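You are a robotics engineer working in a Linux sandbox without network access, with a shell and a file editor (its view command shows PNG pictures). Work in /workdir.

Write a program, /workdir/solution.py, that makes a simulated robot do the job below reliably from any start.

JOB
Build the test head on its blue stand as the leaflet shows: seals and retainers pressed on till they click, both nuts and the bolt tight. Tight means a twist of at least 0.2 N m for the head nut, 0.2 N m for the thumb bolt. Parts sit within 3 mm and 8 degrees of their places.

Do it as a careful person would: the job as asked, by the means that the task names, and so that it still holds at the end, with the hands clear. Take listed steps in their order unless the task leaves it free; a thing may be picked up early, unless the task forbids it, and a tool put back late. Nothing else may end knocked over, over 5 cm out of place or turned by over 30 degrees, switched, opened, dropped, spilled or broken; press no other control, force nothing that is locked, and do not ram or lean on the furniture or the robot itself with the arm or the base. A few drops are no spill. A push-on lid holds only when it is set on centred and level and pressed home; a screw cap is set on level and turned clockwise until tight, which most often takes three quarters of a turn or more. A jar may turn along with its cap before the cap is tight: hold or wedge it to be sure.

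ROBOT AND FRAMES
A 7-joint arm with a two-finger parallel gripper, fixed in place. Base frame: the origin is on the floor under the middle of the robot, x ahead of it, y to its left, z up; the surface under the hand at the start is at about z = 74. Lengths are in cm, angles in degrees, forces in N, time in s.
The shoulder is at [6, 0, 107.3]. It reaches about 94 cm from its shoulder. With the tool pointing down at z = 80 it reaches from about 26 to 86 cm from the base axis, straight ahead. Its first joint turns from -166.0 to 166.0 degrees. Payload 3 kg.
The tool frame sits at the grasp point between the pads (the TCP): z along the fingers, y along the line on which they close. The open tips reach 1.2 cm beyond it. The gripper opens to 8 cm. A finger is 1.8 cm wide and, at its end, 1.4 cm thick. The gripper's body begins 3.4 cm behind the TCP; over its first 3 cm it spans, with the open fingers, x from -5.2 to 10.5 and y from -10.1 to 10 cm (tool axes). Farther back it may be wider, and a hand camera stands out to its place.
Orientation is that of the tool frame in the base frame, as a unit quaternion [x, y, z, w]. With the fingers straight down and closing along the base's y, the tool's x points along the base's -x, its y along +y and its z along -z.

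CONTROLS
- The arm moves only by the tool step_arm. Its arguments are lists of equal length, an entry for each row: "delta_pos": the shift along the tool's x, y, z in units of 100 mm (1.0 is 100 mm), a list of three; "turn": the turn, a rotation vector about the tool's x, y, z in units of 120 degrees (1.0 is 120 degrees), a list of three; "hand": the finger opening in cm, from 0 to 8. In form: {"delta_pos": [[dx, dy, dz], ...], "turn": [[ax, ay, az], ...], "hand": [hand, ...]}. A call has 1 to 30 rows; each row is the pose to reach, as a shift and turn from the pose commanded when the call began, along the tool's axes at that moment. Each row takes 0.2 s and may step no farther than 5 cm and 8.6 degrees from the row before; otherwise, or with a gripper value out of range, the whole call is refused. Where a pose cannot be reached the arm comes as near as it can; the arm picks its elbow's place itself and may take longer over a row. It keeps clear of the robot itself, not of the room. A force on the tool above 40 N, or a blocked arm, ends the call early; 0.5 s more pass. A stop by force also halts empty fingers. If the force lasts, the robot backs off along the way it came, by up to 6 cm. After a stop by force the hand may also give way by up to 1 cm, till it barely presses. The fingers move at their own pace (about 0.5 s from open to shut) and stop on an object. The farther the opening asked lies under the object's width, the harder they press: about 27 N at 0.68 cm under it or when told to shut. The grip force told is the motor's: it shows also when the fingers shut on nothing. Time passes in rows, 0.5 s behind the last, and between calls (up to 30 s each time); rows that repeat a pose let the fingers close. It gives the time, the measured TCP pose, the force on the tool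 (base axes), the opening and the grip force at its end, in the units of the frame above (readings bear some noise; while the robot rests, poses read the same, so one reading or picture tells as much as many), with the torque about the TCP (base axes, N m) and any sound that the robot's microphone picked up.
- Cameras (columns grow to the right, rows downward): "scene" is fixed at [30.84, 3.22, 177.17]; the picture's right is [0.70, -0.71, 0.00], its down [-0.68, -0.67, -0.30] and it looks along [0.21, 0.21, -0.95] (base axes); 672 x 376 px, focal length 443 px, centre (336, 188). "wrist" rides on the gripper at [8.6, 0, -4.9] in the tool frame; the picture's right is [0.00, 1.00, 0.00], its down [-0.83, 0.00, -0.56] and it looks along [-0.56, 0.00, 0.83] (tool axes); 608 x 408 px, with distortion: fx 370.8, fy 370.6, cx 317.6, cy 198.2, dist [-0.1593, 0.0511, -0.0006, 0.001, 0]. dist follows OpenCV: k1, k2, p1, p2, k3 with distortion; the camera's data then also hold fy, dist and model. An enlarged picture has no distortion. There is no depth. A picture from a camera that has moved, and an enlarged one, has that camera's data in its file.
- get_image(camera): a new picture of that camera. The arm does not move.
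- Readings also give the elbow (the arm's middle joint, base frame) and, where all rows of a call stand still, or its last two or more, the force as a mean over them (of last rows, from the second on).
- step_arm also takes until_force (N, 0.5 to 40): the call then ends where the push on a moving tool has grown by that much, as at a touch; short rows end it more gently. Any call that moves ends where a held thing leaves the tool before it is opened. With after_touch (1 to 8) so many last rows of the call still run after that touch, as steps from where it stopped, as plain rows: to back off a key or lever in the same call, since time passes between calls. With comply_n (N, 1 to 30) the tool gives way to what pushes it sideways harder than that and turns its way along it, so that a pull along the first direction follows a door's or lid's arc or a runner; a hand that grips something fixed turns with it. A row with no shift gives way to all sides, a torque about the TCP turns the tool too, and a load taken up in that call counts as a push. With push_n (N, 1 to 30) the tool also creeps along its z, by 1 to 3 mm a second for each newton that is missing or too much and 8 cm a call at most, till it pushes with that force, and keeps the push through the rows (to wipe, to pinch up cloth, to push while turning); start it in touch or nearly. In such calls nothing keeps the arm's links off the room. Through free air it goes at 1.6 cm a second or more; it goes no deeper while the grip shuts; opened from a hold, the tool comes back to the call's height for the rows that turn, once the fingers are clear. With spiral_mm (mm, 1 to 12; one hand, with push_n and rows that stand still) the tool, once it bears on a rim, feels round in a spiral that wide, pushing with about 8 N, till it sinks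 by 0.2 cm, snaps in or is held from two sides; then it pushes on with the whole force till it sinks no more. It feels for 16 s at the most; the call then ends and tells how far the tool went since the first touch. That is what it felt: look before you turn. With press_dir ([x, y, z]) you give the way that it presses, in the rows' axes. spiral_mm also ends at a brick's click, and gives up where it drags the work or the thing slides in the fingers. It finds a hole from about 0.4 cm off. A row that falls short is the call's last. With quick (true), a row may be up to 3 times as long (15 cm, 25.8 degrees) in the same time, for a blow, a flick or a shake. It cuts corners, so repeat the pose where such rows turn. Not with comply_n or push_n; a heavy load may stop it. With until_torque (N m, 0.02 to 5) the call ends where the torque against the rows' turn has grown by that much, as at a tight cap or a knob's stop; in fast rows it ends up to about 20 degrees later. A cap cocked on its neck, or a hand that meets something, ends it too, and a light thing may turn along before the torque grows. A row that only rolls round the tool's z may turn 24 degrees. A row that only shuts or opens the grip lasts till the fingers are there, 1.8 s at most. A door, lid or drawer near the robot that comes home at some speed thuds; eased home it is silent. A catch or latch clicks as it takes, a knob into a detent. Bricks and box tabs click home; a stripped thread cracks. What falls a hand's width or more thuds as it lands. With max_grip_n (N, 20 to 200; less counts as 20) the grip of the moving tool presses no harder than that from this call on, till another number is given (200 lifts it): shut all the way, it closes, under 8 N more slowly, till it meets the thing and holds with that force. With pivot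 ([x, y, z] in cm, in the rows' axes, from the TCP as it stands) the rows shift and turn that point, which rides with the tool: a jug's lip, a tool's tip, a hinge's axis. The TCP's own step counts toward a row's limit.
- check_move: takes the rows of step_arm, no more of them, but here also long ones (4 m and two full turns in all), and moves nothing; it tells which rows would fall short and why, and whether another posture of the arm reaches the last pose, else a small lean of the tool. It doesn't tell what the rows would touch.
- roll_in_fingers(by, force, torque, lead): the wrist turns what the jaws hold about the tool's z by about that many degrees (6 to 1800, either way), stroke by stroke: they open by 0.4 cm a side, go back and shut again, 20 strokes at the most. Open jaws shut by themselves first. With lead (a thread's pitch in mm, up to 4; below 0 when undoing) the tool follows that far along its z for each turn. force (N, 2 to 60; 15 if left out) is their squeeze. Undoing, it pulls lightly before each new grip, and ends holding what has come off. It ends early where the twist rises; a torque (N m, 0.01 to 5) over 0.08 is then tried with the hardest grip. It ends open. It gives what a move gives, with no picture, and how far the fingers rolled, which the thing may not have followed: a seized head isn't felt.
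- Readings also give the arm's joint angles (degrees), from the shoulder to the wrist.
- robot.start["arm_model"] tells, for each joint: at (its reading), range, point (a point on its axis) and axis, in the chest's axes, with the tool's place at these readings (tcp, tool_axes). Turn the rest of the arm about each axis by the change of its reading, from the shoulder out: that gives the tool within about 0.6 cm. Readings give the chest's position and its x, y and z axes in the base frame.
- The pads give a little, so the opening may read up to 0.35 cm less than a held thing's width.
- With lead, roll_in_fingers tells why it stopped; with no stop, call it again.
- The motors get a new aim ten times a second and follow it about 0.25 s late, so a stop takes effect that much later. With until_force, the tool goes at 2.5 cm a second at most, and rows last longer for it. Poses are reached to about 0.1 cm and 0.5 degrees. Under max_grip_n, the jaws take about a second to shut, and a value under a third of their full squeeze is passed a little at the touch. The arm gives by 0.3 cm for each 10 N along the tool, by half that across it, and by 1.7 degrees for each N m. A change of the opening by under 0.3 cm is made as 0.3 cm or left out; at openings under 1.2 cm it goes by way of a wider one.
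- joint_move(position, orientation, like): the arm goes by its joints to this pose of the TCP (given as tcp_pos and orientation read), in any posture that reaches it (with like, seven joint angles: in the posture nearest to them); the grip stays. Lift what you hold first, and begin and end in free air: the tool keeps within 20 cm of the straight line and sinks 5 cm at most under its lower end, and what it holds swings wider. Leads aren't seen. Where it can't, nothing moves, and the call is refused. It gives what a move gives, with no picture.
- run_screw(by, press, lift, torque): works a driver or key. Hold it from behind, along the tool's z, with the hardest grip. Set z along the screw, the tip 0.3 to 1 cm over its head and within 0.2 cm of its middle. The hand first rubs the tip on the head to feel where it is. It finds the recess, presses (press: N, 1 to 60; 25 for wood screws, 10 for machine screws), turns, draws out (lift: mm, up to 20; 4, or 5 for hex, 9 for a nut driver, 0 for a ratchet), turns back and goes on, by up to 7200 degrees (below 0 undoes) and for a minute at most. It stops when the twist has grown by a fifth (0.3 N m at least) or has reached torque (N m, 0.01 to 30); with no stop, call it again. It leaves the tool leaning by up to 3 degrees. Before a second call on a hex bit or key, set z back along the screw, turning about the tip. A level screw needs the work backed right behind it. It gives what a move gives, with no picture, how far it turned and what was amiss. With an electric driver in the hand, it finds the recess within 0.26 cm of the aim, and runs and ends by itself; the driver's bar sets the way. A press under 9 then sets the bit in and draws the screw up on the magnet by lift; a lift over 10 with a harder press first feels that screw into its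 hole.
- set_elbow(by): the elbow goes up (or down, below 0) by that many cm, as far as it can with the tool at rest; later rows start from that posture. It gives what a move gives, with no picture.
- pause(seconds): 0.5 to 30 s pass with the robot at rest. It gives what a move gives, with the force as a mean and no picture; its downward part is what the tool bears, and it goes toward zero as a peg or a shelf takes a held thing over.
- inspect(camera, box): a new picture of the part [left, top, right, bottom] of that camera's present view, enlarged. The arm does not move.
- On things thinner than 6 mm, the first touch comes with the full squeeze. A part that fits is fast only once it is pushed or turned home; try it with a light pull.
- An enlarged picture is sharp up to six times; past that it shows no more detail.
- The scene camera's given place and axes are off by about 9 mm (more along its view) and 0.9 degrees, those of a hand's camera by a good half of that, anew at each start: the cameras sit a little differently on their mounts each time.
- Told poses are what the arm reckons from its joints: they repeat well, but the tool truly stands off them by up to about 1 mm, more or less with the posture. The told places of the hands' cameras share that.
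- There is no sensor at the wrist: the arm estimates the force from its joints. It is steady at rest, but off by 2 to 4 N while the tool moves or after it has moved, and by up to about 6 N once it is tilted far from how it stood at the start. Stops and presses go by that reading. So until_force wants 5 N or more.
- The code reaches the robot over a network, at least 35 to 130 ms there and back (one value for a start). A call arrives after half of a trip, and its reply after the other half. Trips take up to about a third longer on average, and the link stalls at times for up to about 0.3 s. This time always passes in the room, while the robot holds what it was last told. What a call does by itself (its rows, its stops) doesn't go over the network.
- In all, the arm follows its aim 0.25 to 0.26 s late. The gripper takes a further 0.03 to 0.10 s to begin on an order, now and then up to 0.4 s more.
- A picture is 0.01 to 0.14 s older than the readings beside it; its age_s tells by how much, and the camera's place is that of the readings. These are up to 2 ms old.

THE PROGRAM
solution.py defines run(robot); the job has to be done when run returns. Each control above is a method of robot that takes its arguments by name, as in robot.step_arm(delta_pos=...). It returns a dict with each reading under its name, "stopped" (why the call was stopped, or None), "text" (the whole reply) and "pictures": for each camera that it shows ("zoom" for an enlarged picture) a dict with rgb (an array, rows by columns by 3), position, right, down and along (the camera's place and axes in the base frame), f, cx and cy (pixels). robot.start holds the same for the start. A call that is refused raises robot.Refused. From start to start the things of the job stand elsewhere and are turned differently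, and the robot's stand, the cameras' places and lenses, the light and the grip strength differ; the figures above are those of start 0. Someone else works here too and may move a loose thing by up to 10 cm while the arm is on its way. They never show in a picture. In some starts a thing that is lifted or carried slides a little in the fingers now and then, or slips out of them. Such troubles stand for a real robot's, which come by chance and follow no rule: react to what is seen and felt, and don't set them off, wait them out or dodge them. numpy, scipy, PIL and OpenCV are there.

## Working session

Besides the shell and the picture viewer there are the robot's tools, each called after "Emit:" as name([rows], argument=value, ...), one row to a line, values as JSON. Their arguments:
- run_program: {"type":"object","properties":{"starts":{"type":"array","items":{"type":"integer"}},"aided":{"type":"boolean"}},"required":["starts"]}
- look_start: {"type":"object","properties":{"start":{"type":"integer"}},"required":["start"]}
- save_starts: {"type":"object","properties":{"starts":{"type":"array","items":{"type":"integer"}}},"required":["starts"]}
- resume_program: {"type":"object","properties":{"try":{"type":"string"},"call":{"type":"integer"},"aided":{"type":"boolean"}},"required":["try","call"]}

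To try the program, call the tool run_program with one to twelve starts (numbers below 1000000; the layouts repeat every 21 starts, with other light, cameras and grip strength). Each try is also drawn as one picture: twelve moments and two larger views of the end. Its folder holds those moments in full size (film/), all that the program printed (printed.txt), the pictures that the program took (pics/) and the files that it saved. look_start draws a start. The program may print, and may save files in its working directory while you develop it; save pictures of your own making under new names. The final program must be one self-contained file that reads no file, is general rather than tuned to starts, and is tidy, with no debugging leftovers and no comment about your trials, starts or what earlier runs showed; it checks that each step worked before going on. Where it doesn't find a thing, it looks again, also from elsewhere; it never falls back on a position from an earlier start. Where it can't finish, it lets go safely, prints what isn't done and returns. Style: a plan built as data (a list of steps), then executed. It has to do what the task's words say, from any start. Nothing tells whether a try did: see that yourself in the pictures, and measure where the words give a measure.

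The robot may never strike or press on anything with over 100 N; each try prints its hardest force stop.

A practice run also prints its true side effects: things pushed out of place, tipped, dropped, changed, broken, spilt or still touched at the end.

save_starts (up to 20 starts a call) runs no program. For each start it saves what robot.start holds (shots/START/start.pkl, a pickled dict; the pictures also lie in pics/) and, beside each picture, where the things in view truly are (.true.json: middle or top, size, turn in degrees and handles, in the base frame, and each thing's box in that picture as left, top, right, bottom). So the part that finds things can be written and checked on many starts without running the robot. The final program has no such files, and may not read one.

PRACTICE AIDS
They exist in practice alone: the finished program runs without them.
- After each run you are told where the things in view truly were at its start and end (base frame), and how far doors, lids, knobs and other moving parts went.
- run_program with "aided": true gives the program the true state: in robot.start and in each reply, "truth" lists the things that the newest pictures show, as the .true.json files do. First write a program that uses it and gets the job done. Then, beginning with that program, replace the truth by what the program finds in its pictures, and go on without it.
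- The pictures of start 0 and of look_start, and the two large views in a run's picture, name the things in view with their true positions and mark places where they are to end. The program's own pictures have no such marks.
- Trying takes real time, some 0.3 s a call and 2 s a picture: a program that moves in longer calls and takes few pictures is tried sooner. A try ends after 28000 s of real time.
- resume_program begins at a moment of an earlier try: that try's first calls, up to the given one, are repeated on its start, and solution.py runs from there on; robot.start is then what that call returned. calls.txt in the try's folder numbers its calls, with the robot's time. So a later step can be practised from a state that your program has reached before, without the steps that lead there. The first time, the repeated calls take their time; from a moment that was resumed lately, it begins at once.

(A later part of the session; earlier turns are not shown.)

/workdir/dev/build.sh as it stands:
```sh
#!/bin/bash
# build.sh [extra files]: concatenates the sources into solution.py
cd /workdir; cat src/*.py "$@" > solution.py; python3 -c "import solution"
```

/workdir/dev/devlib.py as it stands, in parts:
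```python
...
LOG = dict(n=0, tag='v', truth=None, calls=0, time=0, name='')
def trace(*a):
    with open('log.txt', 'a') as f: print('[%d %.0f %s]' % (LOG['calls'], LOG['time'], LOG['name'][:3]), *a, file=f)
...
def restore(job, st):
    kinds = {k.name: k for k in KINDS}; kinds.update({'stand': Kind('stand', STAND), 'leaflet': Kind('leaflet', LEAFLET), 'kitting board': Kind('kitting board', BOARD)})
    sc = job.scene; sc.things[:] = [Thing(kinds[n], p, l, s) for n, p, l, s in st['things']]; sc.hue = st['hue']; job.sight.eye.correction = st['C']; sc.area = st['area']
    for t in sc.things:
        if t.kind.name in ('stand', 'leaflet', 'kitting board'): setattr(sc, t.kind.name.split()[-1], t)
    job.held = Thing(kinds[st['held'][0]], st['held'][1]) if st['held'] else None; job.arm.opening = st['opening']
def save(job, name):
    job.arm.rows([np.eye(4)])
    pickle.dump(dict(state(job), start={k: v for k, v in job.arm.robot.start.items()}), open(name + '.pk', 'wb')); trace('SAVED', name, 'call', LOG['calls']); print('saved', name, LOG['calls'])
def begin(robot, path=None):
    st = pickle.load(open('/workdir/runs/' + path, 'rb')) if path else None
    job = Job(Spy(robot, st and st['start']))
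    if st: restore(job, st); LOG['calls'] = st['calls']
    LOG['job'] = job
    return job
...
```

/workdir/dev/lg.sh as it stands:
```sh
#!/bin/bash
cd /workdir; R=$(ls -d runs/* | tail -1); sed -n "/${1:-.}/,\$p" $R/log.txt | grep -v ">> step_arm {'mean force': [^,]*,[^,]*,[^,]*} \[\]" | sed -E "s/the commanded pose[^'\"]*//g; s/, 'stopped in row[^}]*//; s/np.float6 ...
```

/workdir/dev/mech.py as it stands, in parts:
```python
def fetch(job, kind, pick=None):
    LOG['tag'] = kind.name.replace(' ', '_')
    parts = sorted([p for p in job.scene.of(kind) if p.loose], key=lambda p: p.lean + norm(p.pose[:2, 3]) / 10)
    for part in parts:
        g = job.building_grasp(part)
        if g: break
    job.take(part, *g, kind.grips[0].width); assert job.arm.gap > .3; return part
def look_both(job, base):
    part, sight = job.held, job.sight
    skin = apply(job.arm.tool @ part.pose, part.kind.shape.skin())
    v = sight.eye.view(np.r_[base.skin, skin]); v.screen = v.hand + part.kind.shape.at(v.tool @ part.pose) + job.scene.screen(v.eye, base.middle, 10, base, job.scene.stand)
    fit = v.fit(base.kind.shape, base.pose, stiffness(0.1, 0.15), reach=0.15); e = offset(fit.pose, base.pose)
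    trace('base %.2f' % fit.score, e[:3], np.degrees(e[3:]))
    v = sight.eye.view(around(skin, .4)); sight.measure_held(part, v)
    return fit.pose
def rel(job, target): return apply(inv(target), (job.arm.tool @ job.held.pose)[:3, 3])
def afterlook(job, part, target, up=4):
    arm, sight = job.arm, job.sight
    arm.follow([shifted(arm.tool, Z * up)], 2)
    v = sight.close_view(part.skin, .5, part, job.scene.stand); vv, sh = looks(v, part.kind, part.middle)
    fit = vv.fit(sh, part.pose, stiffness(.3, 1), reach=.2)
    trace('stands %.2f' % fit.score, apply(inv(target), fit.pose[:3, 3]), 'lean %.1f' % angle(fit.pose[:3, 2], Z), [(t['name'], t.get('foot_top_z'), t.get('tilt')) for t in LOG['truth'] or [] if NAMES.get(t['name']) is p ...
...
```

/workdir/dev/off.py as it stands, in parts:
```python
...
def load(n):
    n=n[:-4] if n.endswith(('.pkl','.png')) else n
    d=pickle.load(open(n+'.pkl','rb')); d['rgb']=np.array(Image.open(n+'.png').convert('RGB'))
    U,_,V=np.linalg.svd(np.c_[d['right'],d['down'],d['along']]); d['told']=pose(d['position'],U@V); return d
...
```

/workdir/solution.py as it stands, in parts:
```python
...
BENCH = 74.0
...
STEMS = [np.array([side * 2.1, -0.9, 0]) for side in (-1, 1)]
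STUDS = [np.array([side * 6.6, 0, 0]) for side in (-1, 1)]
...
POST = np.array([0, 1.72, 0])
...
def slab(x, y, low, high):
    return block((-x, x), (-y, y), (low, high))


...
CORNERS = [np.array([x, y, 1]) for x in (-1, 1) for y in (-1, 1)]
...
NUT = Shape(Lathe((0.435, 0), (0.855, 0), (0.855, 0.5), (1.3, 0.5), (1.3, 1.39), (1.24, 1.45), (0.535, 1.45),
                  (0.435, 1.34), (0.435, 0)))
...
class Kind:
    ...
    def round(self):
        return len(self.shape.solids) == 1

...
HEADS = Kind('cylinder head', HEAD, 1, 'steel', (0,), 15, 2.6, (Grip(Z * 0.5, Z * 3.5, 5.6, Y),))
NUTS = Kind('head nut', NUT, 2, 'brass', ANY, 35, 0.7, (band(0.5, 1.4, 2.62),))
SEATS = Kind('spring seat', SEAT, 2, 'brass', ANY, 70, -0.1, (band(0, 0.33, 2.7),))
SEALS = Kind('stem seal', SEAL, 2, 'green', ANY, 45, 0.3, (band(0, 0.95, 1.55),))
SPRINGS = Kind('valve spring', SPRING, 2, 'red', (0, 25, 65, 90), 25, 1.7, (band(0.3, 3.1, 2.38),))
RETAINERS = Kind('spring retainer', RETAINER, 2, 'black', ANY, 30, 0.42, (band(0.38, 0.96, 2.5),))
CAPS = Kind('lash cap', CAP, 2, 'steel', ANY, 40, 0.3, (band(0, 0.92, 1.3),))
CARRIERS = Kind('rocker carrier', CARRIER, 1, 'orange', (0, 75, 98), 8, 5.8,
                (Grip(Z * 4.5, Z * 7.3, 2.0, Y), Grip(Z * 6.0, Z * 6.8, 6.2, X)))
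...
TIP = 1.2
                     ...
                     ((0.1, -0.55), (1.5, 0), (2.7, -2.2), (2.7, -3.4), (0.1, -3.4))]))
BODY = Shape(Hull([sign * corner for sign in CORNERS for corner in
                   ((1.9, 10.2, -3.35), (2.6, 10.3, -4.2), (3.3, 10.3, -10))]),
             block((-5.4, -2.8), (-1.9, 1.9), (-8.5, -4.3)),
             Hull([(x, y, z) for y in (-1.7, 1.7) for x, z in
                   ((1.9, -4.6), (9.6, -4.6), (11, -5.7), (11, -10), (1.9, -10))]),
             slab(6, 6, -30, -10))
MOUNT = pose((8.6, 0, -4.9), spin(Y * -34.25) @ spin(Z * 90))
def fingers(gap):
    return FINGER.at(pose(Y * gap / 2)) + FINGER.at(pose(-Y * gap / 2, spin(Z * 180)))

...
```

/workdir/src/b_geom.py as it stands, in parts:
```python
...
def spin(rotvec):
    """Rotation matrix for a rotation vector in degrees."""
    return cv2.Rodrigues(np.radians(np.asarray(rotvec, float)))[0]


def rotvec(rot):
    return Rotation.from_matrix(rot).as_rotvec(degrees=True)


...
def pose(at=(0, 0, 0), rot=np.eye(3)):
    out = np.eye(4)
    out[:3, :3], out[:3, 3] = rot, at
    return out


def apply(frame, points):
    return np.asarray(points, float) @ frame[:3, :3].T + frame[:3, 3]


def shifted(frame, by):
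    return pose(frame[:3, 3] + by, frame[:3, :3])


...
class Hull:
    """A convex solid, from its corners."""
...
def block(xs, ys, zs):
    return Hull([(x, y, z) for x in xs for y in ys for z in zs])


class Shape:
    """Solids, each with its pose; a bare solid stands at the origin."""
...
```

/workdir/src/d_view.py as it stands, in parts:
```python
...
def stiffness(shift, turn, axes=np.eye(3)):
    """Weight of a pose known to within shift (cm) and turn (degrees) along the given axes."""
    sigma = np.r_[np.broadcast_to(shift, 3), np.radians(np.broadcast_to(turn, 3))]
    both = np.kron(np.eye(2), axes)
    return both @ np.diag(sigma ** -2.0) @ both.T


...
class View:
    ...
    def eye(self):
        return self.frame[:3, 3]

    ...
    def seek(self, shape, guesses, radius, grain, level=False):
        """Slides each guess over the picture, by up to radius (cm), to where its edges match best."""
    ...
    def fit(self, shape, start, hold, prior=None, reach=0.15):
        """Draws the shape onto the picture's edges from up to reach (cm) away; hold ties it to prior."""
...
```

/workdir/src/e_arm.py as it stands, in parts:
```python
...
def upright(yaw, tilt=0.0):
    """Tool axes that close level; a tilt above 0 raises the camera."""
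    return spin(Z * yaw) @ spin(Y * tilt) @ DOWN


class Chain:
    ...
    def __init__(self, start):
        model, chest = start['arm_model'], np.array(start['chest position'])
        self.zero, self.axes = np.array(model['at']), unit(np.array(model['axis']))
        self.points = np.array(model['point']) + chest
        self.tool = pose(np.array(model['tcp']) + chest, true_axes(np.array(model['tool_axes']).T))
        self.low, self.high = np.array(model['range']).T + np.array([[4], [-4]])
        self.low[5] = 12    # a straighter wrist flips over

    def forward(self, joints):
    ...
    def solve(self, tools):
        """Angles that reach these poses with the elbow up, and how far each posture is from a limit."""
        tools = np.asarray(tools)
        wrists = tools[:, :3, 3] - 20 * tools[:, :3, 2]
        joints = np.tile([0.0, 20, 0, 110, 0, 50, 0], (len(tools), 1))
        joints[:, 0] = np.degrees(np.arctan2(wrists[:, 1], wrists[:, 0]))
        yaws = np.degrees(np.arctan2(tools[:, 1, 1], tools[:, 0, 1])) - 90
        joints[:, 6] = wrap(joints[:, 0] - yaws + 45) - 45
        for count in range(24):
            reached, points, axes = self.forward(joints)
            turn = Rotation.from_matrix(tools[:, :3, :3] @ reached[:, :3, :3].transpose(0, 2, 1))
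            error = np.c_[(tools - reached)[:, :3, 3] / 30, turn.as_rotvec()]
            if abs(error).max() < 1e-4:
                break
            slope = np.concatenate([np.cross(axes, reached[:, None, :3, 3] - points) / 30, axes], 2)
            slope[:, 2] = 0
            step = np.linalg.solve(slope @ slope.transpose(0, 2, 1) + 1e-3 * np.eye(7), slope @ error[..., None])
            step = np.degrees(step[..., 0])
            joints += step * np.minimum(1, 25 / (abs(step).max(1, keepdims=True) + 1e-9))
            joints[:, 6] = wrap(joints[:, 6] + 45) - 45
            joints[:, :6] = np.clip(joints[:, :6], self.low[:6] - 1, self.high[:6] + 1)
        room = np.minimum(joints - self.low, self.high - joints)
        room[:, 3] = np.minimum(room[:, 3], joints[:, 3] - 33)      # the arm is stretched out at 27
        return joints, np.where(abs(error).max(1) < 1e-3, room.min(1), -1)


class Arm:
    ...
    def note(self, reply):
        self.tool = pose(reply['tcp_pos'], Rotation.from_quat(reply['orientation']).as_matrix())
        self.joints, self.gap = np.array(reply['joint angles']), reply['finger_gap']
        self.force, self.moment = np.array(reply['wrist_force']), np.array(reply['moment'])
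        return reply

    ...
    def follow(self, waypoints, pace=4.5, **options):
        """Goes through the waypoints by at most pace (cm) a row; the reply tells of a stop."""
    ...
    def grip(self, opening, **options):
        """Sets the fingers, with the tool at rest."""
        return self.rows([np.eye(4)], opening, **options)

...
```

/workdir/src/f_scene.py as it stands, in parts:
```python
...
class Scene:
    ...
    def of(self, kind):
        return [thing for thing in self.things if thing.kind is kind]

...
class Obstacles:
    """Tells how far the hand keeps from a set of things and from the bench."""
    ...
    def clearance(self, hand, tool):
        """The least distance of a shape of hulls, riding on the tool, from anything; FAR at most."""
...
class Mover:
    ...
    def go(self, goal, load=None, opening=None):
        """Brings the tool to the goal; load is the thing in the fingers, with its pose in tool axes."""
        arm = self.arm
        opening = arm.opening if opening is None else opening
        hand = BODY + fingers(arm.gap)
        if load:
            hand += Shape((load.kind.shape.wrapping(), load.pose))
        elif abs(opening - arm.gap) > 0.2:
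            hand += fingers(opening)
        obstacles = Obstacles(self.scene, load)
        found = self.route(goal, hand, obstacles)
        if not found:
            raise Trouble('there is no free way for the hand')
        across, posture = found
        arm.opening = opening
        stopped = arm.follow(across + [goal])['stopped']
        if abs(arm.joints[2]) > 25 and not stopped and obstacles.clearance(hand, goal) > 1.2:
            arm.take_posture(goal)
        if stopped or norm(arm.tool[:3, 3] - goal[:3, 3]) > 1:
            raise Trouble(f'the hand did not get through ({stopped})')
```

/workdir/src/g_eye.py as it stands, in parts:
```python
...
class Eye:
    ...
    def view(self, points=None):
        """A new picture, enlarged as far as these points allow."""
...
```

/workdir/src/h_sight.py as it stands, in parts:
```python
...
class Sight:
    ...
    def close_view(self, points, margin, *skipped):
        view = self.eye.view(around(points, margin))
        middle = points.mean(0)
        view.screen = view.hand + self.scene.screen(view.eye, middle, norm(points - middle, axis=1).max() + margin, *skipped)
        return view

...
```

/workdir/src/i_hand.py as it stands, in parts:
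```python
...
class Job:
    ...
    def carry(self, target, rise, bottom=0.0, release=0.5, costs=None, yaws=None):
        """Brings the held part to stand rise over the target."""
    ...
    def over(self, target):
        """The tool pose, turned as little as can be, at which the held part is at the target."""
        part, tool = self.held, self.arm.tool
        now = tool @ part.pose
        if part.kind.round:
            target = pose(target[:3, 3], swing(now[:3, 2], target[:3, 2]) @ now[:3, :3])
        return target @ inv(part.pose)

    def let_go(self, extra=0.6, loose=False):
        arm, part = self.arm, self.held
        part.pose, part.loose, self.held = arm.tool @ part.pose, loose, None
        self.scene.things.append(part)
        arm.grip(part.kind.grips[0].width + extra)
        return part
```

Emit:
resume_program(try="015_start9", call=132)

```text
start 9: the program ran to its end; ended at 313 s after 66 calls; force stops 0; side effects: none; picture: runs/018_start9/film.png
truly, at the start (base frame, cm): bright intake valve middle [17.5, 41.1, 78.5], turned 57.0 degrees; black exhaust valve middle [12.7, 58.9, 78.5], turned -165.0 degrees; cylinder head middle [31.6, 58.0, 76.4], turned -53.0 degrees; spring seat middle [35.0, 26.9, 75.8], turned -45.0 degrees; valve spring middle [43.0, 9.3, 75.6], turned -149.0 degrees; lash cap middle [43.2, 54.2, 74.5], turned 164.0 degrees; spring seat middle [39.2, 31.1, 75.8], turned -45.0 degrees; valve spring middle [54.8, 1.4, 75.6], turned -2.0 degrees; lash cap middle [59.6, 11.5, 74.5], turned 98.0 degrees; rocker carrier middle [67.9, 18.1, 77.7], turned -139.0 degrees; stem seal middle [57.1, 23.8, 75.3], turned -57.0 degrees; spring retainer middle [15.5, 34.7, 74.5], turned 94.0 degrees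; head nut middle [22.8, 74.4, 74.7], turned -160.0 degrees; stem seal middle [23.0, 29.1, 74.5], turned -139.0 degrees; spring retainer middle [67.1, 30.8, 74.5], turned -4.0 degrees; head nut middle [6.8, 60.6, 74.7], turned -34.0 degrees
truly, at the end (base frame, cm): bright intake valve middle [24.8, 48.9, 81.8], turned 51.0 degrees; black exhaust valve middle [27.8, 46.0, 81.8], turned 179.0 degrees; cylinder head middle [27.0, 48.1, 80.0], turned -45.0 degrees; spring seat middle [35.0, 26.9, 75.8], turned -45.0 degrees; valve spring middle [43.0, 9.3, 75.6], turned -149.0 degrees; valve spring middle [54.8, 1.4, 75.6], turned -2.0 degrees; spring retainer middle [15.5, 34.7, 74.5], turned 94.0 degrees; head nut middle [22.8, 74.4, 74.7], turned -160.0 degrees; stem seal middle [23.0, 29.1, 74.5], turned -139.0 degrees; spring retainer middle [67.1, 30.8, 74.5], turned -4.0 degrees; head nut middle [6.8, 60.6, 74.7], turned -34.0 degrees; thumb bolt middle [45.5, 22.7, 75.7], turned -96.0 degrees; kitting board middle [47.0, 26.2, 76.9], turned -45.0 degrees; leaflet middle [45.7, 74.8, 87.3], turned -50.0 degrees
```

```bash
cd /workdir; dev/lg.sh . 400 | grep -v 'changed by as much'
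```

```text
[137 177 ] probe 2.6 6 z -6.48 False [0.4 1.5 0.6]
[140 184 ] probe 3.3 6 z -6.48 False [0.3 0.  0.4]
[143 191 ] probe 4.2 0 z -7.11 False [ 0.2 -0.5  1.1]
[146 199 ] probe 6 0 z -7.15 False [0.5 0.2 0.4]
[149 206 ] probe 7.5 0 z -6.13 True [1.  0.1 1.7]
[152 212 ] probe 8.6 0 z -5.44 True [1.4 0.5 1.7]
[155 217 ] probe 9.6 0 z -4.91 True [ 0.4 -0.3  2.3]
[158 223 ] probe 10.4 0 z -5.91 True [ 0.2 -0.6 -0.1]
[161 230 ] probe 11.2 0 z -7.22 False [-0.1 -0.1 -0.2]
[164 238 ] probe 8.6 1.6 z -7.22 False [1.  0.7 0.1]
[167 245 ] probe 8.6 2.4 z -7.15 False [ 1.8 -0.6  0.6]
[170 253 ] probe 5 1.6 z -7.10 False [-0.3  0.1  0.8]
[173 260 ] probe 5 2.4 z -7.18 False [ 0.9 -1.4 -0.4]
[179 276 ] probe -2.6 -6 z -6.53 False [0.7 0.3 0.6]
[182 283 ] probe -3.4 -6 z -6.49 False [0.3 1.1 1. ]
[185 288 ] probe -4.2 0 z -4.47 True [ 0.3 -0.1  0.2]
[188 293 ] probe -5.1 0 z -4.47 True [ 0.  -0.9  2. ]
[191 300 ] probe -5.8 0 z -7.20 False [0.9 0.5 0.6]
[194 305 ] probe -4.2 -1.6 z -4.51 True [ 0.5 -0.1  0.2]
[197 312 ] probe -4.2 -2.4 z -7.12 False [ 1.1  1.5 -0.6]
```

```bash
cd /workdir; python3 - <<'E'
import re
s=open('src/c_parts.py').read()
a=s.index('BODY = Shape('); b=s.index('MOUNT =')
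s=s[:a]+'''BODY = Shape(Hull([sign * corner for sign in CORNERS for corner in
                   ((1.95, 10.2, -3.35), (2.25, 10.3, -4.2), (2.25, 10.3, -10))]),
             slab(3.3, 3.3, -10, -5), slab(6, 6, -30, -10), block((-5.4, -2.2), (-2.05, 2.05), (-10, -4.4)),
             block((2.2, 10.9), (-1.5, 1.5), (-10, -7.1)),
             Hull([(x, y, z) for y in (-1.5, 1.5) for x, z in ((6.3, -7.1), (9.75, -4.75), (10.9, -6.3), (10.9, -7.1))]))
'''+s[b:]
open('src/c_parts.py','w').write(s)
E
cat > dev/x6.py <<'E'
def rolled(a, z=0): return pose(Z * z, spin(Z * a))
def run(robot):
    job = begin(robot, '017_start9/nutover.pk'); arm, scene, sight = job.arm, job.scene, job.sight
    head = scene.of(HEADS)[0]; target = head.pose @ pose(STUDS[1] + Z * 2.06); LOG['tag'] = 'nut'
    arm.follow([job.over(shifted(target, -Z * .1))], .1, until_force=6); trace('down', rel(job, target), arm.force, arm.moment)
    nut = job.held; home = arm.tool; nut.pose = arm.tool @ nut.pose; job.held = None; scene.things.append(nut)
    home = pose((*home[:2, 3], target[2, 3] + 1.0 + TIP), home[:3, :3])
    arm.grip(3.05)
    for k in range(26):
        base = inv(arm.tool) @ home
        rows, hand = [], []
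        for n in range(3):
            for a, h in ((0, 3.05), (-19, 3.05), (-19, 3.05), (-19, 1.6), (-19, 1.6), (0, 1.6), (19, 1.6), (19, 1.6), (19, 3.05), (19, 3.05)):
                rows.append(base @ rolled(a)); hand.append(h)
        r = arm.rows(rows, hand, until_torque=.35)
        v = sight.close_view(nut.skin, .4, nut); f = v.fit(NUT, v.seek(NUT, [nut.pose], .3, .03)[0].pose, stiffness((.01, .01, .3), .1), nut.pose, reach=.08); nut.pose = f.pose
        trace('turn', apply(inv(target), nut.pose[:3, 3]), '%.2f' % f.score, arm.force, arm.moment, arm.gap, [(t['foot_top_z'], t['yaw']) for t in LOG['truth'] if 'nut' in t['name']])
        if r['stopped']: break
    save(job, 'nutturned')
E
dev/build.sh dev/devlib.py dev/mech.py dev/x6.py
```

```text
(no output)
```

Emit:
resume_program(try="017_start9", call=143, aided=true)

```text
start 9: the program ran to its end; ended at 425 s after 55 calls; force stops 0; side effects: none; picture: runs/019_start9/film.png
truly, at the start (base frame, cm): bright intake valve middle [17.5, 41.1, 78.5], turned 57.0 degrees; black exhaust valve middle [12.7, 58.9, 78.5], turned -165.0 degrees; cylinder head middle [31.6, 58.0, 76.4], turned -53.0 degrees; spring seat middle [35.0, 26.9, 75.8], turned -45.0 degrees; valve spring middle [43.0, 9.3, 75.6], turned -149.0 degrees; lash cap middle [43.2, 54.2, 74.5], turned 164.0 degrees; spring seat middle [39.2, 31.1, 75.8], turned -45.0 degrees; valve spring middle [54.8, 1.4, 75.6], turned -2.0 degrees; lash cap middle [59.6, 11.5, 74.5], turned 98.0 degrees; rocker carrier middle [67.9, 18.1, 77.7], turned -139.0 degrees; stem seal middle [57.1, 23.8, 75.3], turned -57.0 degrees; spring retainer middle [15.5, 34.7, 74.5], turned 94.0 degrees; head nut middle [22.8, 74.4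, 74.7], turned -160.0 degrees; stem seal middle [23.0, 29.1, 74.5], turned -139.0 degrees; spring retainer middle [67.1, 30.8, 74.5], turned -4.0 degrees; head nut middle [6.8, 60.6, 74.7], turned -34.0 degrees
truly, at the end (base frame, cm): bright intake valve middle [24.7, 49.0, 81.8], turned 52.0 degrees; black exhaust valve middle [27.7, 46.0, 81.8], turned 180.0 degrees; cylinder head middle [26.8, 48.2, 80.0], turned -45.0 degrees; spring seat middle [35.0, 26.9, 75.8], turned -45.0 degrees; valve spring middle [43.0, 9.3, 75.6], turned -149.0 degrees; lash cap middle [43.2, 54.2, 74.5], turned 164.0 degrees; spring seat middle [39.2, 31.1, 75.8], turned -45.0 degrees; valve spring middle [54.8, 1.4, 75.6], turned -2.0 degrees; lash cap middle [59.6, 11.5, 74.5], turned 98.0 degrees; spring retainer middle [15.5, 34.7, 74.5], turned 94.0 degrees; head nut middle [22.8, 74.4, 74.7], turned -160.0 degrees; stem seal middle [23.0, 29.1, 74.5], turned -139.0 degrees; head nut middle [31.5, 43.4, 80.3], turned 179.0 degrees; thumb bolt middle [45.5, 22.7, 75.7], turned -96.0 degrees; kitting board middle [47.0, 26.2, 76.9], turned -45.0 degrees; leaflet middle [45.7, 74.8, 87.3], turned -50.0 degrees
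saved nutturned 198
```

```bash
cd /workdir; dev/lg.sh . 200
```

```text
[144 183 ]    >> step_arm {'stopped': "stopped in row 14: the force on the tool changed by as much as was asked; 's line, as far along as the tool got"} []
[144 183 ] down [-0.11 -0.07  0.78] [-0.3  0.1  1.1] [0.08 0.04 0.24]
[147 194 000] turn [-0.09 -0.04  0.69] 0.71 [-0.1  0.5 -0.2] [-0.16  0.14  0.05] 3.04 [([74.0, 75.5], -160.0), ([80.3, 81.8], 80.0)]
[149 202 001] turn [-0.08 -0.03  0.67] 0.70 [0.6 0.5 0.5] [0.04 0.07 0.2 ] 3.01 [([74.0, 75.5], -160.0), ([80.3, 81.8], -30.0)]
[151 212 002] turn [-0.07 -0.02  0.62] 0.74 [0.9 0.8 0. ] [-0.02  0.34  0.08] 3.01 [([74.0, 75.5], -160.0), ([80.2, 81.7], -138.0)]
[153 221 003] turn [-0.06 -0.02  0.59] 0.72 [ 0.5 -0.8 -0.3] [0.11 0.4  0.04] 3.01 [([74.0, 75.5], -160.0), ([80.2, 81.7], 114.0)]
[155 231 004] turn [-0.06 -0.01  0.51] 0.76 [ 0.2 -0.4 -0.1] [0.08 0.09 0.15] 3.01 [([74.0, 75.5], -160.0), ([80.2, 81.7], 6.0)]
[157 240 005] turn [-0.07 -0.02  0.51] 0.75 [ 0.5  1.4 -0.5] [-0.15  0.13  0.21] 3.01 [([74.0, 75.5], -160.0), ([80.1, 81.6], -102.0)]
[159 250 006] turn [-0.06 -0.01  0.46] 0.73 [ 0.6 -0.7  0. ] [0.19 0.16 0.01] 3.01 [([74.0, 75.5], -160.0), ([80.1, 81.6], 150.0)]
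[161 258 007] turn [-0.06 -0.03  0.41] 0.73 [ 1.6  0.2 -1.1] [-0.05  0.15  0.06] 3.01 [([74.0, 75.5], -160.0), ([80.0, 81.5], 42.0)]
[163 267 008] turn [-0.06 -0.01  0.4 ] 0.75 [-0.1 -0.3 -0.3] [0.18 0.07 0.1 ] 3.01 [([74.0, 75.5], -160.0), ([80.0, 81.5], -66.0)]
[165 276 009] turn [-0.07 -0.02  0.34] 0.77 [0.1 0.8 0.5] [0.13 0.11 0.12] 3.01 [([74.0, 75.5], -160.0), ([80.0, 81.5], -174.0)]
[167 286 010] turn [-0.07 -0.02  0.3 ] 0.76 [ 1.  -0.5 -0.5] [-0.01  0.09  0.01] 3.01 [([74.0, 75.5], -160.0), ([79.9, 81.4], 78.0)]
[169 294 011] turn [-0.08 -0.03  0.28] 0.74 [-0.4 -0.4 -0.1] [ 0.09 -0.02  0.14] 3.01 [([74.0, 75.5], -160.0), ([79.9, 81.4], -30.0)]
[171 304 012] turn [-0.06 -0.02  0.24] 0.74 [ 0.6  0.2 -0.5] [0.03 0.09 0.07] 3.01 [([74.0, 75.5], -160.0), ([79.9, 81.4], -138.0)]
[173 313 013] turn [-0.07 -0.03  0.19] 0.74 [ 1.   0.9 -1.1] [-0.14  0.03  0.1 ] 3.01 [([74.0, 75.5], -160.0), ([79.8, 81.3], 114.0)]
[175 322 014] turn [-0.06 -0.02  0.17] 0.75 [1.2 1.5 1.1] [-0.07  0.23  0.14] 3.01 [([74.0, 75.5], -160.0), ([79.8, 81.3], 6.0)]
[177 330 015] turn [-0.06 -0.01  0.13] 0.75 [1.4 0.4 0. ] [0.11 0.28 0.1 ] 3.01 [([74.0, 75.5], -160.0), ([79.7, 81.2], -101.0)]
[179 341 016] turn [-0.07 -0.03  0.1 ] 0.75 [ 0.3 -0.6  0.5] [0.06 0.15 0.  ] 3.1 [([74.0, 75.5], -160.0), ([79.7, 81.2], 150.0)]
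[181 349 017] turn [-0.06 -0.02  0.05] 0.75 [0.6 0.6 0. ] [0.01 0.03 0.08] 3.1 [([74.0, 75.5], -160.0), ([79.7, 81.2], 42.0)]
[183 358 018] turn [-0.06 -0.03  0.03] 0.75 [0.3 0.3 0.8] [0.01 0.1  0.23] 3.1 [([74.0, 75.5], -160.0), ([79.6, 81.1], -67.0)]
[185 369 019] turn [-0.06 -0.03 -0.03] 0.79 [0.9 0.2 0.3] [0.01 0.1  0.18] 3.1 [([74.0, 75.5], -160.0), ([79.6, 81.1], -170.0)]
[187 378 020] turn [-0.06 -0.02 -0.03] 0.77 [ 0.6  1.  -0.2] [-0.16  0.06  0.12] 3.07 [([74.0, 75.5], -160.0), ([79.6, 81.1], 179.0)]
[189 388 021] turn [-0.07 -0.02 -0.03] 0.79 [ 2.   0.8 -0.1] [-0.03  0.31 -0.09] 3.07 [([74.0, 75.5], -160.0), ([79.6, 81.1], 179.0)]
[191 396 022] turn [-0.08 -0.03 -0.03] 0.79 [0.5 1.  0. ] [0.04 0.04 0.05] 3.07 [([74.0, 75.5], -160.0), ([79.6, 81.1], 179.0)]
[193 406 023] turn [-0.07 -0.02 -0.03] 0.80 [-0.1  1.9  0.1] [-0.07  0.01  0.08] 3.04 [([74.0, 75.5], -160.0), ([79.6, 81.1], 179.0)]
[195 414 024] turn [-0.07 -0.03 -0.02] 0.79 [ 0.2  0.3 -0.2] [-0.06  0.1   0.05] 3.07 [([74.0, 75.5], -160.0), ([79.6, 81.1], 179.0)]
[197 424 025] turn [-0.07 -0.01 -0.05] 0.79 [0.8 1.2 0.7] [-0.17  0.17  0.05] 3.07 [([74.0, 75.5], -160.0), ([79.6, 81.1], 179.0)]
[198 425 025] SAVED nutturned call 198
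```

```bash
cd /workdir; cat > dev/x6.py <<'E'
def rolled(a, z=0): return pose(Z * z, spin(Z * a))
def run(robot):
    job = begin(robot, '019_start9/nutturned.pk'); arm, scene, sight = job.arm, job.scene, job.sight
    LOG['tag'] = 'nut'; nut = [n for n in scene.of(NUTS) if n.pose[2, 3] > 77][0]
    home = arm.tool @ rolled(-19)
    def yaw(): return rotvec((inv(home) @ arm.tool)[:3, :3])[2]
    def look():
        sight.close_view(nut.skin, .4, nut); trace([(t['foot_top_z'], t['yaw']) for t in LOG['truth'] if 'nut' in t['name']])
    def moments(n=4):
        ms = []
        for k in range(n): r = arm.note(arm.robot.pause(seconds=.5)); ms.append(arm.moment[2])
        return np.array(ms)
    for dz in (0, .3):
        arm.follow([home @ rolled(-19, dz)]); trace('open', moments())
        r = arm.grip(0); trace('shut', r['grasp_force'], arm.gap, moments())
        for k in range(6):
            r = arm.rows([rolled(1.5), rolled(3)]); trace('yaw %.1f' % yaw(), arm.moment[2], moments(3), arm.force, arm.gap, r['grasp_force'])
        arm.grip(3.05); look()
        for tq in (.15, .25, .35):
            arm.follow([home @ rolled(-19, dz)]); arm.grip(0); m = moments(2)
            r = arm.rows([rolled(2 * k + 2) for k in range(18)], until_torque=tq); trace('until', tq, 'yaw %.1f' % yaw(), m, moments(2)); arm.grip(3.05)
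        look()
    arm.follow([home @ rolled(0, .3)])
    r = arm.note(arm.robot.roll_in_fingers(by=15, force=30, torque=.3, lead=1.25)); trace(r['text'], yaw()); look()
E
dev/build.sh dev/devlib.py dev/mech.py dev/x6.py
```

```text
(no output)
```

Emit:
resume_program(try="019_start9", call=198, aided=true)

```text
start 9: the program ran to its end; ended at 573 s after 125 calls; force stops 0; side effects: none; picture: runs/020_start9/film.png
truly, at the start (base frame, cm): bright intake valve middle [17.5, 41.1, 78.5], turned 57.0 degrees; black exhaust valve middle [12.7, 58.9, 78.5], turned -165.0 degrees; cylinder head middle [31.6, 58.0, 76.4], turned -53.0 degrees; spring seat middle [35.0, 26.9, 75.8], turned -45.0 degrees; valve spring middle [43.0, 9.3, 75.6], turned -149.0 degrees; lash cap middle [43.2, 54.2, 74.5], turned 164.0 degrees; spring seat middle [39.2, 31.1, 75.8], turned -45.0 degrees; valve spring middle [54.8, 1.4, 75.6], turned -2.0 degrees; lash cap middle [59.6, 11.5, 74.5], turned 98.0 degrees; rocker carrier middle [67.9, 18.1, 77.7], turned -139.0 degrees; stem seal middle [57.1, 23.8, 75.3], turned -57.0 degrees; spring retainer middle [15.5, 34.7, 74.5], turned 94.0 degrees; head nut middle [22.8, 74.4, 74.7], turned -160.0 degrees; stem seal middle [23.0, 29.1, 74.5], turned -139.0 degrees; spring retainer middle [67.1, 30.8, 74.5], turned -4.0 degrees; head nut middle [6.8, 60.6, 74.7], turned -34.0 degrees
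truly, at the end (base frame, cm): bright intake valve middle [24.7, 49.0, 81.8], turned 52.0 degrees; black exhaust valve middle [27.7, 46.0, 81.8], turned 180.0 degrees; cylinder head middle [26.8, 48.2, 80.0], turned -45.0 degrees; spring seat middle [35.0, 26.9, 75.8], turned -45.0 degrees; valve spring middle [43.0, 9.3, 75.6], turned -149.0 degrees; lash cap middle [43.2, 54.2, 74.5], turned 164.0 degrees; spring seat middle [39.2, 31.1, 75.8], turned -45.0 degrees; valve spring middle [54.8, 1.4, 75.6], turned -2.0 degrees; lash cap middle [59.6, 11.5, 74.5], turned 98.0 degrees; spring retainer middle [15.5, 34.7, 74.5], turned 94.0 degrees; head nut middle [22.8, 74.4, 74.7], turned -160.0 degrees; stem seal middle [23.0, 29.1, 74.5], turned -139.0 degrees; head nut middle [31.5, 43.4, 80.3], turned 179.0 degrees; thumb bolt middle [45.5, 22.7, 75.7], turned -96.0 degrees; kitting board middle [47.0, 26.2, 76.9], turned -45.0 degrees; leaflet middle [45.7, 74.8, 87.3], turned -50.0 degrees
```

```bash
cd /workdir; dev/lg.sh . 300 | grep -v '>> pause'
```

```text
[203 432 ] open [0.12 0.12 0.12 0.12]
[208 437 ] shut 43.0 2.45 [ 0.05 -0.05  0.01  0.03]
[212 442 ] yaw -15.8 0.06 [-0.06 -0.13 -0.17] [ 0.2 -3.8  1.9] 2.42 42.6
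[216 446 ] yaw -13.0 0.0 [-0.13 -0.07 -0.15] [-2.2 -0.1  0. ] 2.39 42.6
[220 451 ] yaw -9.8 0.03 [-0.06  0.02 -0.02] [ 2.1 -0.2  0.3] 2.39 43.1
[224 455 ] yaw -7.4 0.44 [0.36 0.34 0.25] [ 1.1  0.1 -0.2] 2.36 43.3
[228 460 ] yaw -4.6 0.51 [0.3  0.29 0.37] [-0.3  1.   0.5] 2.39 43.1
[232 464 ] yaw -1.8 0.68 [0.61 0.43 0.35] [ 1.3  0.7 -0.5] 2.39 42.9
[234 465 000] [([74.0, 75.5], -160.0), ([79.6, 81.1], 178.0)]
[239 471 000]    >> step_arm {'stopped': 'stopped in row 3: the torque grew by the amount asked; '} []
[241 474 000] until 0.15 yaw -14.1 [-0.01  0.11] [-0.04 -0.1 ]
[247 482 000]    >> step_arm {'stopped': 'stopped in row 9: the torque grew by the amount asked; '} []
[249 484 000] until 0.25 yaw -4.3 [0.13 0.03] [-0.06  0.01]
[255 492 000]    >> step_arm {'stopped': 'stopped in row 7: the torque grew by the amount asked; '} []
[257 495 000] until 0.35 yaw -8.2 [-0.02 -0.04] [0.03 0.07]
[259 496 001] [([74.0, 75.5], -160.0), ([79.6, 81.1], 179.0)]
[264 501 001] open [0.08 0.08 0.09 0.1 ]
[269 507 001] shut 42.8 2.48 [-0.19 -0.21 -0.15 -0.12]
[273 511 001] yaw -16.1 0.25 [0.14 0.12 0.15] [ 0.1 -1.6  0.3] 2.45 43.0
[277 516 001] yaw -13.0 -0.02 [-0.18 -0.14 -0.28] [-1.  -2.5  1.1] 2.42 43.2
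[281 520 001] yaw -10.2 0.17 [ 0.14 -0.02 -0.04] [-0.9 -3.   0.5] 2.42 42.8
[285 525 001] yaw -7.7 0.39 [0.32 0.23 0.21] [ 0.1 -2.8  0. ] 2.39 43.2
[289 529 001] yaw -5.0 0.5 [0.29 0.25 0.2 ] [-2.4  0.4  0.2] 2.42 42.9
[293 534 001] yaw -1.8 0.39 [0.26 0.07 0.28] [ 0.6 -0.4  1.5] 2.42 43.2
[295 535 002] [([74.0, 75.5], -160.0), ([79.6, 81.1], 178.0)]
[300 542 002]    >> step_arm {'stopped': 'stopped in row 8: the torque grew by the amount asked; '} []
[302 544 002] until 0.15 yaw -5.6 [0.24 0.21] [0.09 0.19]
[308 553 002]    >> step_arm {'stopped': 'stopped in row 7: the torque grew by the amount asked; '} []
[310 555 002] until 0.25 yaw -7.9 [-0.03  0.02] [0.   0.14]
[316 563 002]    >> step_arm {'stopped': 'stopped in row 8: the torque grew by the amount asked; '} []
[318 565 002] until 0.35 yaw -6.8 [-0.05 -0.11] [0.1  0.11]
[320 566 003] [([74.0, 75.5], -160.0), ([79.6, 81.1], 179.0)]
[322 573 003]    >> roll_in_fingers {'mean force': [0.46, 0.45, -0.06], 'fingers rolled': 15.0, 'strokes': 1} []
[322 573 003] time: 573.1
tcp_pos: [31.53, 43.53, 81.46]
orientation: [0.495, 0.869, -0.006, 0.0]
wrist_force: [0.4, 0.3, -0.1]
mean force: [0.46, 0.45, -0.06]
moment: [0.04, 0.13, 0.2]
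finger_gap: 3.91
grasp_force: 0.0
joint angles: [74.2, 21.1, -13.2, 135.3, 11.1, 25.2, 111.2]
elbow: [12.91, 17.6, 133.9]
chest position: [-0.0, -0.0, 107.31]
chest axes: [[1.0, 0.0, 0.0], [0.0, 1.0, 0.0], [0.0, 0.0, 1.0]]
fingers rolled: 15.0
strokes: 1 14.831676841757846
[323 573 004] [([74.0, 75.5], -160.0), ([79.6, 81.1], 179.0)]
```

```bash
cd /workdir; cat > dev/x8.py <<'E'
def put(job, kind, base, local, entry, bottom, over=.25, yaws=None):
    arm = job.arm
    fetch(job, kind)
    job.carry(base.pose @ local, entry + 1.0, bottom, yaws=yaws)
    target = look_both(job, base) @ local
    arm.follow([job.over(shifted(target, Z * (entry + .4)))], 1)
    r = arm.follow([job.over(shifted(target, Z * (bottom - over)))], .25, until_force=6)
    trace('down', rel(job, target), arm.force); job.sight.eye.view()
    return target
def press(job, part, top):
    arm = job.arm
    arm.follow([pose((*part.pose[:2, 3], part.pose[2, 3] + top + TIP + .5), arm.tool[:3, :3])], 1); arm.grip(.9)
    r = arm.follow([shifted(arm.tool, -Z * 1.5)], .15, until_force=6); z = lambda: '%.2f' % (arm.tool[2, 3] - TIP - BENCH)
    trace('touch', z(), arm.force)
    for n in (10, 18, 28):
        r = arm.rows([np.eye(4)] * 8, push_n=n); trace('push', n, z(), arm.force, arm.gap)
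def run(robot):
    job = begin(robot, '019_start9/nutturned.pk'); arm, scene, sight = job.arm, job.scene, job.sight
    head = scene.of(HEADS)[0]; arm.follow([shifted(arm.tool, Z * 7)])
    for at in STEMS:
        t = put(job, SEATS, head, pose(at + Z * 3.6), 5.2, .8, 0); p = job.let_go(); p.pose = t; afterlook(job, p, t, 5)
    save(job, 'seats')
    for at in STEMS:
        t = put(job, SEALS, head, pose(at + Z * 4.33), 4.5, 0); p = job.let_go(); press(job, p, 1.05); afterlook(job, p, t, 4)
    save(job, 'seals')
    for at in STEMS:
        t = put(job, SPRINGS, head, pose(at + Z * 3.955), 4.9, 0); p = job.let_go(); afterlook(job, p, t, 4)
    save(job, 'springs')
    for at in STEMS:
        t = put(job, RETAINERS, head, pose(at + Z * 6.77), 2.0, 0); p = job.let_go(); press(job, p, 1.0); afterlook(job, p, t, 4)
    save(job, 'retainers')
    for at in STEMS:
        t = put(job, CAPS, head, pose(at + Z * 8.05), .7, 0); p = job.let_go(); afterlook(job, p, t, 4)
    save(job, 'caps')
    t = put(job, CARRIERS, head, pose(POST + Z * 3.6), 1.2, 0); p = job.let_go(); afterlook(job, p, t, 4)
    save(job, 'carrier')
E
dev/build.sh dev/devlib.py dev/mech.py dev/x8.py
```

```text
(no output)
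```

Emit:
resume_program(try="019_start9", call=198, aided=true)

```text
start 9: the program crashed; ended at 427 s after 1 calls; force stops 0; side effects: none; picture: runs/021_start9/film.png
truly, at the start (base frame, cm): bright intake valve middle [17.5, 41.1, 78.5], turned 57.0 degrees; black exhaust valve middle [12.7, 58.9, 78.5], turned -165.0 degrees; cylinder head middle [31.6, 58.0, 76.4], turned -53.0 degrees; spring seat middle [35.0, 26.9, 75.8], turned -45.0 degrees; valve spring middle [43.0, 9.3, 75.6], turned -149.0 degrees; lash cap middle [43.2, 54.2, 74.5], turned 164.0 degrees; spring seat middle [39.2, 31.1, 75.8], turned -45.0 degrees; valve spring middle [54.8, 1.4, 75.6], turned -2.0 degrees; lash cap middle [59.6, 11.5, 74.5], turned 98.0 degrees; rocker carrier middle [67.9, 18.1, 77.7], turned -139.0 degrees; stem seal middle [57.1, 23.8, 75.3], turned -57.0 degrees; spring retainer middle [15.5, 34.7, 74.5], turned 94.0 degrees; head nut middle [22.8, 74.4, 74.7], turned -160.0 degrees; stem seal middle [23.0, 29.1, 74.5], turned -139.0 degrees; spring retainer middle [67.1, 30.8, 74.5], turned -4.0 degrees; head nut middle [6.8, 60.6, 74.7], turned -34.0 degrees
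truly, at the end (base frame, cm): bright intake valve middle [24.7, 49.0, 81.8], turned 52.0 degrees; black exhaust valve middle [27.7, 46.0, 81.8], turned 180.0 degrees; cylinder head middle [26.8, 48.2, 80.0], turned -45.0 degrees; spring seat middle [35.0, 26.9, 75.8], turned -45.0 degrees; valve spring middle [43.0, 9.3, 75.6], turned -149.0 degrees; lash cap middle [43.2, 54.2, 74.5], turned 164.0 degrees; spring seat middle [39.2, 31.1, 75.8], turned -45.0 degrees; valve spring middle [54.8, 1.4, 75.6], turned -2.0 degrees; lash cap middle [59.6, 11.5, 74.5], turned 98.0 degrees; rocker carrier middle [67.9, 18.1, 77.7], turned -139.0 degrees; spring retainer middle [15.5, 34.7, 74.5], turned 94.0 degrees; head nut middle [22.8, 74.4, 74.7], turned -160.0 degrees; stem seal middle [23.0, 29.1, 74.5], turned -139.0 degrees; spring retainer middle [67.1, 30.8, 74.5], turned -4.0 degrees; head nut middle [31.5, 43.4, 80.3], turned 179.0 degrees; thumb bolt middle [45.5, 22.7, 75.7], turned -96.0 degrees
Traceback (most recent call last):
  File "solution.py", line 1422, in run
    t = put(job, SEATS, head, pose(at + Z * 3.6), 5.2, .8, 0); p = job.let_go(); p.pose = t; afterlook(job, p, t, 5)
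  File "solution.py", line 1404, in put
    fetch(job, kind)
    ~~~~~^^^^^^^^^^^
  File "solution.py", line 1375, in fetch
    job.take(part, *g, kind.grips[0].width); assert job.arm.gap > .3; return part
    ~~~~~~~~^^^^^^^^^^^^^^^^^^^^^^^^^^^^^^^
TypeError: Value after * must be an iterable, not NoneType
```

```bash
cd /workdir; dev/lg.sh . 200 | grep -v -E 'at grasp|lifted|as was asked'
```

```text
sed: can't read runs/021_start9/log.txt: No such file or directory
```

```bash
cd /workdir; cat > /tmp/d.py <<'E'
exec(open('/workdir/dev/off.py').read()); exec(open('/workdir/dev/devlib.py').read())
class R:
    Refused=Exception
    def __init__(s,st): s.start=st
st=pickle.load(open('/workdir/runs/019_start9/nutturned.pk','rb'))
job=Job(R(st['start'])); restore(job,st)
for t in job.scene.things: print(t.kind.name,t.pose[:3,3],'%.0f'%t.lean,'%.2f'%t.score)
E
python3 /tmp/d.py
```

```text
stand [27.   48.06 74.01] 0 0.00
leaflet [38.6  68.79 74.02] 0 0.00
kitting board [46.93 26.22 73.98] 0 0.00
valve spring [42.94  9.24 74.03] 0 0.58
valve spring [54.74  1.41 74.02] 1 0.56
stem seal [57.07 23.7  74.81] 0 0.65
spring retainer [67.02 30.69 74.01] 0 0.55
spring seat [34.91 26.82 75.51] 0 0.70
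lash cap [43.12 54.1  74.02] 0 0.69
rocker carrier [68.28 17.62 74.01] 0 0.46
lash cap [59.57 11.4  74.01] 0 0.55
head nut [22.9  74.28 74.01] 0 0.61
stem seal [23.11 28.96 74.02] 0 0.76
spring retainer [15.56 34.55 74.02] 0 0.60
thumb bolt [45.11 17.69 75.15] 84 0.53
spring seat [39.28 31.02 75.5 ] 0 0.61
intake valve [24.9  48.88 77.3 ] 0 0.00
exhaust valve [27.86 45.94 77.21] 0 0.00
cylinder head [27.   48.06 77.56] 0 0.59
head nut [31.62 43.43 79.58] 0 0.00
```

```bash
cd /workdir; cat >> /tmp/d.py <<'E'
ch=job.arm.chain; print(st['start']['arm_model']['range'])
ch.low[5]=-100
rs=np.array([28,32,36,40,44,50,56,62,70,80,86])
for z in (75.5,80,88):
  j,room=ch.solve([pose((r,0,z),upright(0)) for r in rs]); print(z); print(np.c_[rs,j[:,[1,3,5]],room].T.round(0))
ch.low[5]=12
for p in job.scene.of(SEATS):
  tool=pose(apply(p.pose,Z*1.1),upright(0)); print(ch.solve([tool]),Obstacles(job.scene,p).clearance(fingers(3.7),tool),Obstacles(job.scene,p).clearance(BODY,tool))
import glob,json
rr=[]
for s in range(20):
    r=[np.hypot(*t['centre'][:2]) for f in glob.glob(f'/workdir/shots/{s}/pics/*.true.json') for t in (lambda d:d if isinstance(d,list) else d['things'])(json.load(open(f))) if 'centre' in t]
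    rr.append(round(min(r)))
print(rr)
E
python3 /tmp/d.py | tail -24
```

```text
cylinder head [27.   48.06 77.56] 0 0.59
head nut [31.62 43.43 79.58] 0 0.00
[[-164.0, 164.0], [-99.0, 99.0], [-164.0, 164.0], [6.0, 174.0], [-164.0, 164.0], [-33.0, 179.0], [-209.0, 119.0]]
75.5
[[ 28.  32.  36.  40.  44.  50.  56.  62.  70.  80.  86.]
 [ 11.  15.  17.  18.  20.  24.  29.  35.  44.  60.  84.]
 [171. 171. 169. 163. 156. 146. 135. 123. 104.  73.  27.]
 [-14. -11.  -6.  -1.   3.  10.  16.  23.  32.  47.  69.]
 [ -1.  -1.   1.   7.  14.  24.  35.  47.  51.  35.  -1.]]
80
[[ 28.  32.  36.  40.  44.  50.  56.  62.  70.  80.  86.]
 [-29.  -3.   3.   7.  11.  16.  22.  29.  38.  54.  74.]
 [171. 171. 171. 166. 159. 148. 137. 124. 106.  76.  39.]
 [ 15.   3.   4.   8.  11.  16.  21.  27.  36.  50.  67.]
 [ -1.  -1.  -1.   4.  11.  22.  33.  46.  57.  41.   6.]]
88
[[ 28.  32.  36.  40.  44.  50.  56.  62.  70.  80.  86.]
 [-96. -33. -20. -12.  -6.   3.  10.  18.  29.  47.  65.]
 [171. 171. 171. 167. 160. 149. 138. 125. 107.  77.  43.]
 [ 77.  31.  26.  25.  26.  28.  32.  36.  44.  56.  72.]
 [ -1.  -1.  -1.   3.  10.  21.  32.  45.  63.  44.  10.]]
(array([[ 42.85,  18.79,   0.  , 154.57,   0.04,  11.  ,  42.81]]), array([-1.])) 0.6112806949440852 2.5
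(array([[ 42.99,  23.62,   0.  , 143.7 ,   0.02,  12.68,  42.97]]), array([0.68])) 0.6024096222812716 2.5
[50, 52, 41, 42, 46, 49, 49, 47, 47, 37, 46, 49, 47, 45, 47, 44, 44, 50, 49, 48]
```

```bash
cd /workdir; python3 - <<'E'
s=open('src/e_arm.py').read()
s=s.replace("        self.low[5] = 12    # a straighter wrist flips over\n","")
s=s.replace("""        return joints, np.where(""","""        room[:, 4] = np.maximum(joints[:, 5] - 12, 6 - abs(joints[:, 4]))   # a straight wrist can't lean sideways
        return joints, np.where(""")
open('src/e_arm.py','w').write(s)
s=open('src/f_scene.py').read()
s=s.replace("""        if abs(arm.joints[2]) > 25""","""        trace('   q', arm.joints, posture[[2, 4, 5]])
        if abs(arm.joints[2]) > 25""")
open('src/f_scene.py','w').write(s)
E
dev/build.sh dev/devlib.py dev/mech.py dev/x8.py
```

```text
(no output)
```

Emit:
resume_program(try="019_start9", call=198, aided=true)

```text
start 9: the program crashed; ended at 438 s after 7 calls; force stops 0; side effects: th seat0 is still touched; picture: runs/022_start9/film.png
truly, at the start (base frame, cm): bright intake valve middle [17.5, 41.1, 78.5], turned 57.0 degrees; black exhaust valve middle [12.7, 58.9, 78.5], turned -165.0 degrees; cylinder head middle [31.6, 58.0, 76.4], turned -53.0 degrees; spring seat middle [35.0, 26.9, 75.8], turned -45.0 degrees; valve spring middle [43.0, 9.3, 75.6], turned -149.0 degrees; lash cap middle [43.2, 54.2, 74.5], turned 164.0 degrees; spring seat middle [39.2, 31.1, 75.8], turned -45.0 degrees; valve spring middle [54.8, 1.4, 75.6], turned -2.0 degrees; lash cap middle [59.6, 11.5, 74.5], turned 98.0 degrees; rocker carrier middle [67.9, 18.1, 77.7], turned -139.0 degrees; stem seal middle [57.1, 23.8, 75.3], turned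 -57.0 degrees; spring retainer middle [15.5, 34.7, 74.5], turned 94.0 degrees; head nut middle [22.8, 74.4, 74.7], turned -160.0 degrees; stem seal middle [23.0, 29.1, 74.5], turned -139.0 degrees; spring retainer middle [67.1, 30.8, 74.5], turned -4.0 degrees; head nut middle [6.8, 60.6, 74.7], turned -34.0 degrees
truly, at the end (base frame, cm): bright intake valve middle [24.7, 49.0, 81.8], turned 52.0 degrees; black exhaust valve middle [27.7, 46.0, 81.8], turned 180.0 degrees; cylinder head middle [26.8, 48.2, 80.0], turned -45.0 degrees; spring seat middle [35.0, 26.8, 78.9], turned -45.0 degrees; valve spring middle [43.0, 9.3, 75.6], turned -149.0 degrees; lash cap middle [43.2, 54.2, 74.5], turned 164.0 degrees; spring seat middle [39.2, 31.1, 75.8], turned -45.0 degrees; valve spring middle [54.8, 1.4, 75.6], turned -2.0 degrees; stem seal middle [57.2, 23.7, 75.3], turned -57.0 degrees; spring retainer middle [15.5, 34.7, 74.5], turned 94.0 degrees; head nut middle [22.8, 74.4, 74.7], turned -160.0 degrees; stem seal middle [23.0, 29.1, 74.5], turned -139.0 degrees; spring retainer middle [67.1, 30.8, 74.5], turned -4.0 degrees; head nut middle [31.5, 43.4, 80.3], turned 179.0 degrees; thumb bolt middle [45.4, 22.6, 75.7], turned -163.0 degrees; kitting board middle [47.1, 26.1, 76.9], turned -45.0 degrees
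Traceback (most recent call last):
  File "solution.py", line 1423, in run
    t = put(job, SEATS, head, pose(at + Z * 3.6), 5.2, .8, 0); p = job.let_go(); p.pose = t; afterlook(job, p, t, 5)
  File "solution.py", line 1406, in put
    job.carry(base.pose @ local, entry + 1.0, bottom, yaws=yaws)
    ~~~~~~~~~^^^^^^^^^^^^^^^^^^^^^^^^^^^^^^^^^^^^^^^^^^^^^^^^^^^
  File "solution.py", line 1302, in carry
    raise Trouble('no room for the hand')
<run_path>.Trouble: no room for the hand
```

```bash
cd /workdir; dev/lg.sh . 200 | grep -v -E 'at grasp|lifted|as was asked'
```

```text
[200 432 ]    q [ 55.5   8.8 -10.9 156.7   7.1  14.7  -2.1] [ 0.    0.01 14.8 ]
[201 432 000] measure spring seat 0.50 [ 0.15  0.04 -0.03] lean 0.1
[204 436 000] gripped 2.57 38.6 [1.2 0.3 1.6]
```

```bash
cd /workdir; sed -i "s/ANY, 70, -0.1, (band/ANY, 70, 0.0, (band/" src/c_parts.py; dev/build.sh dev/devlib.py dev/mech.py dev/x8.py
```

```text
(no output)
```

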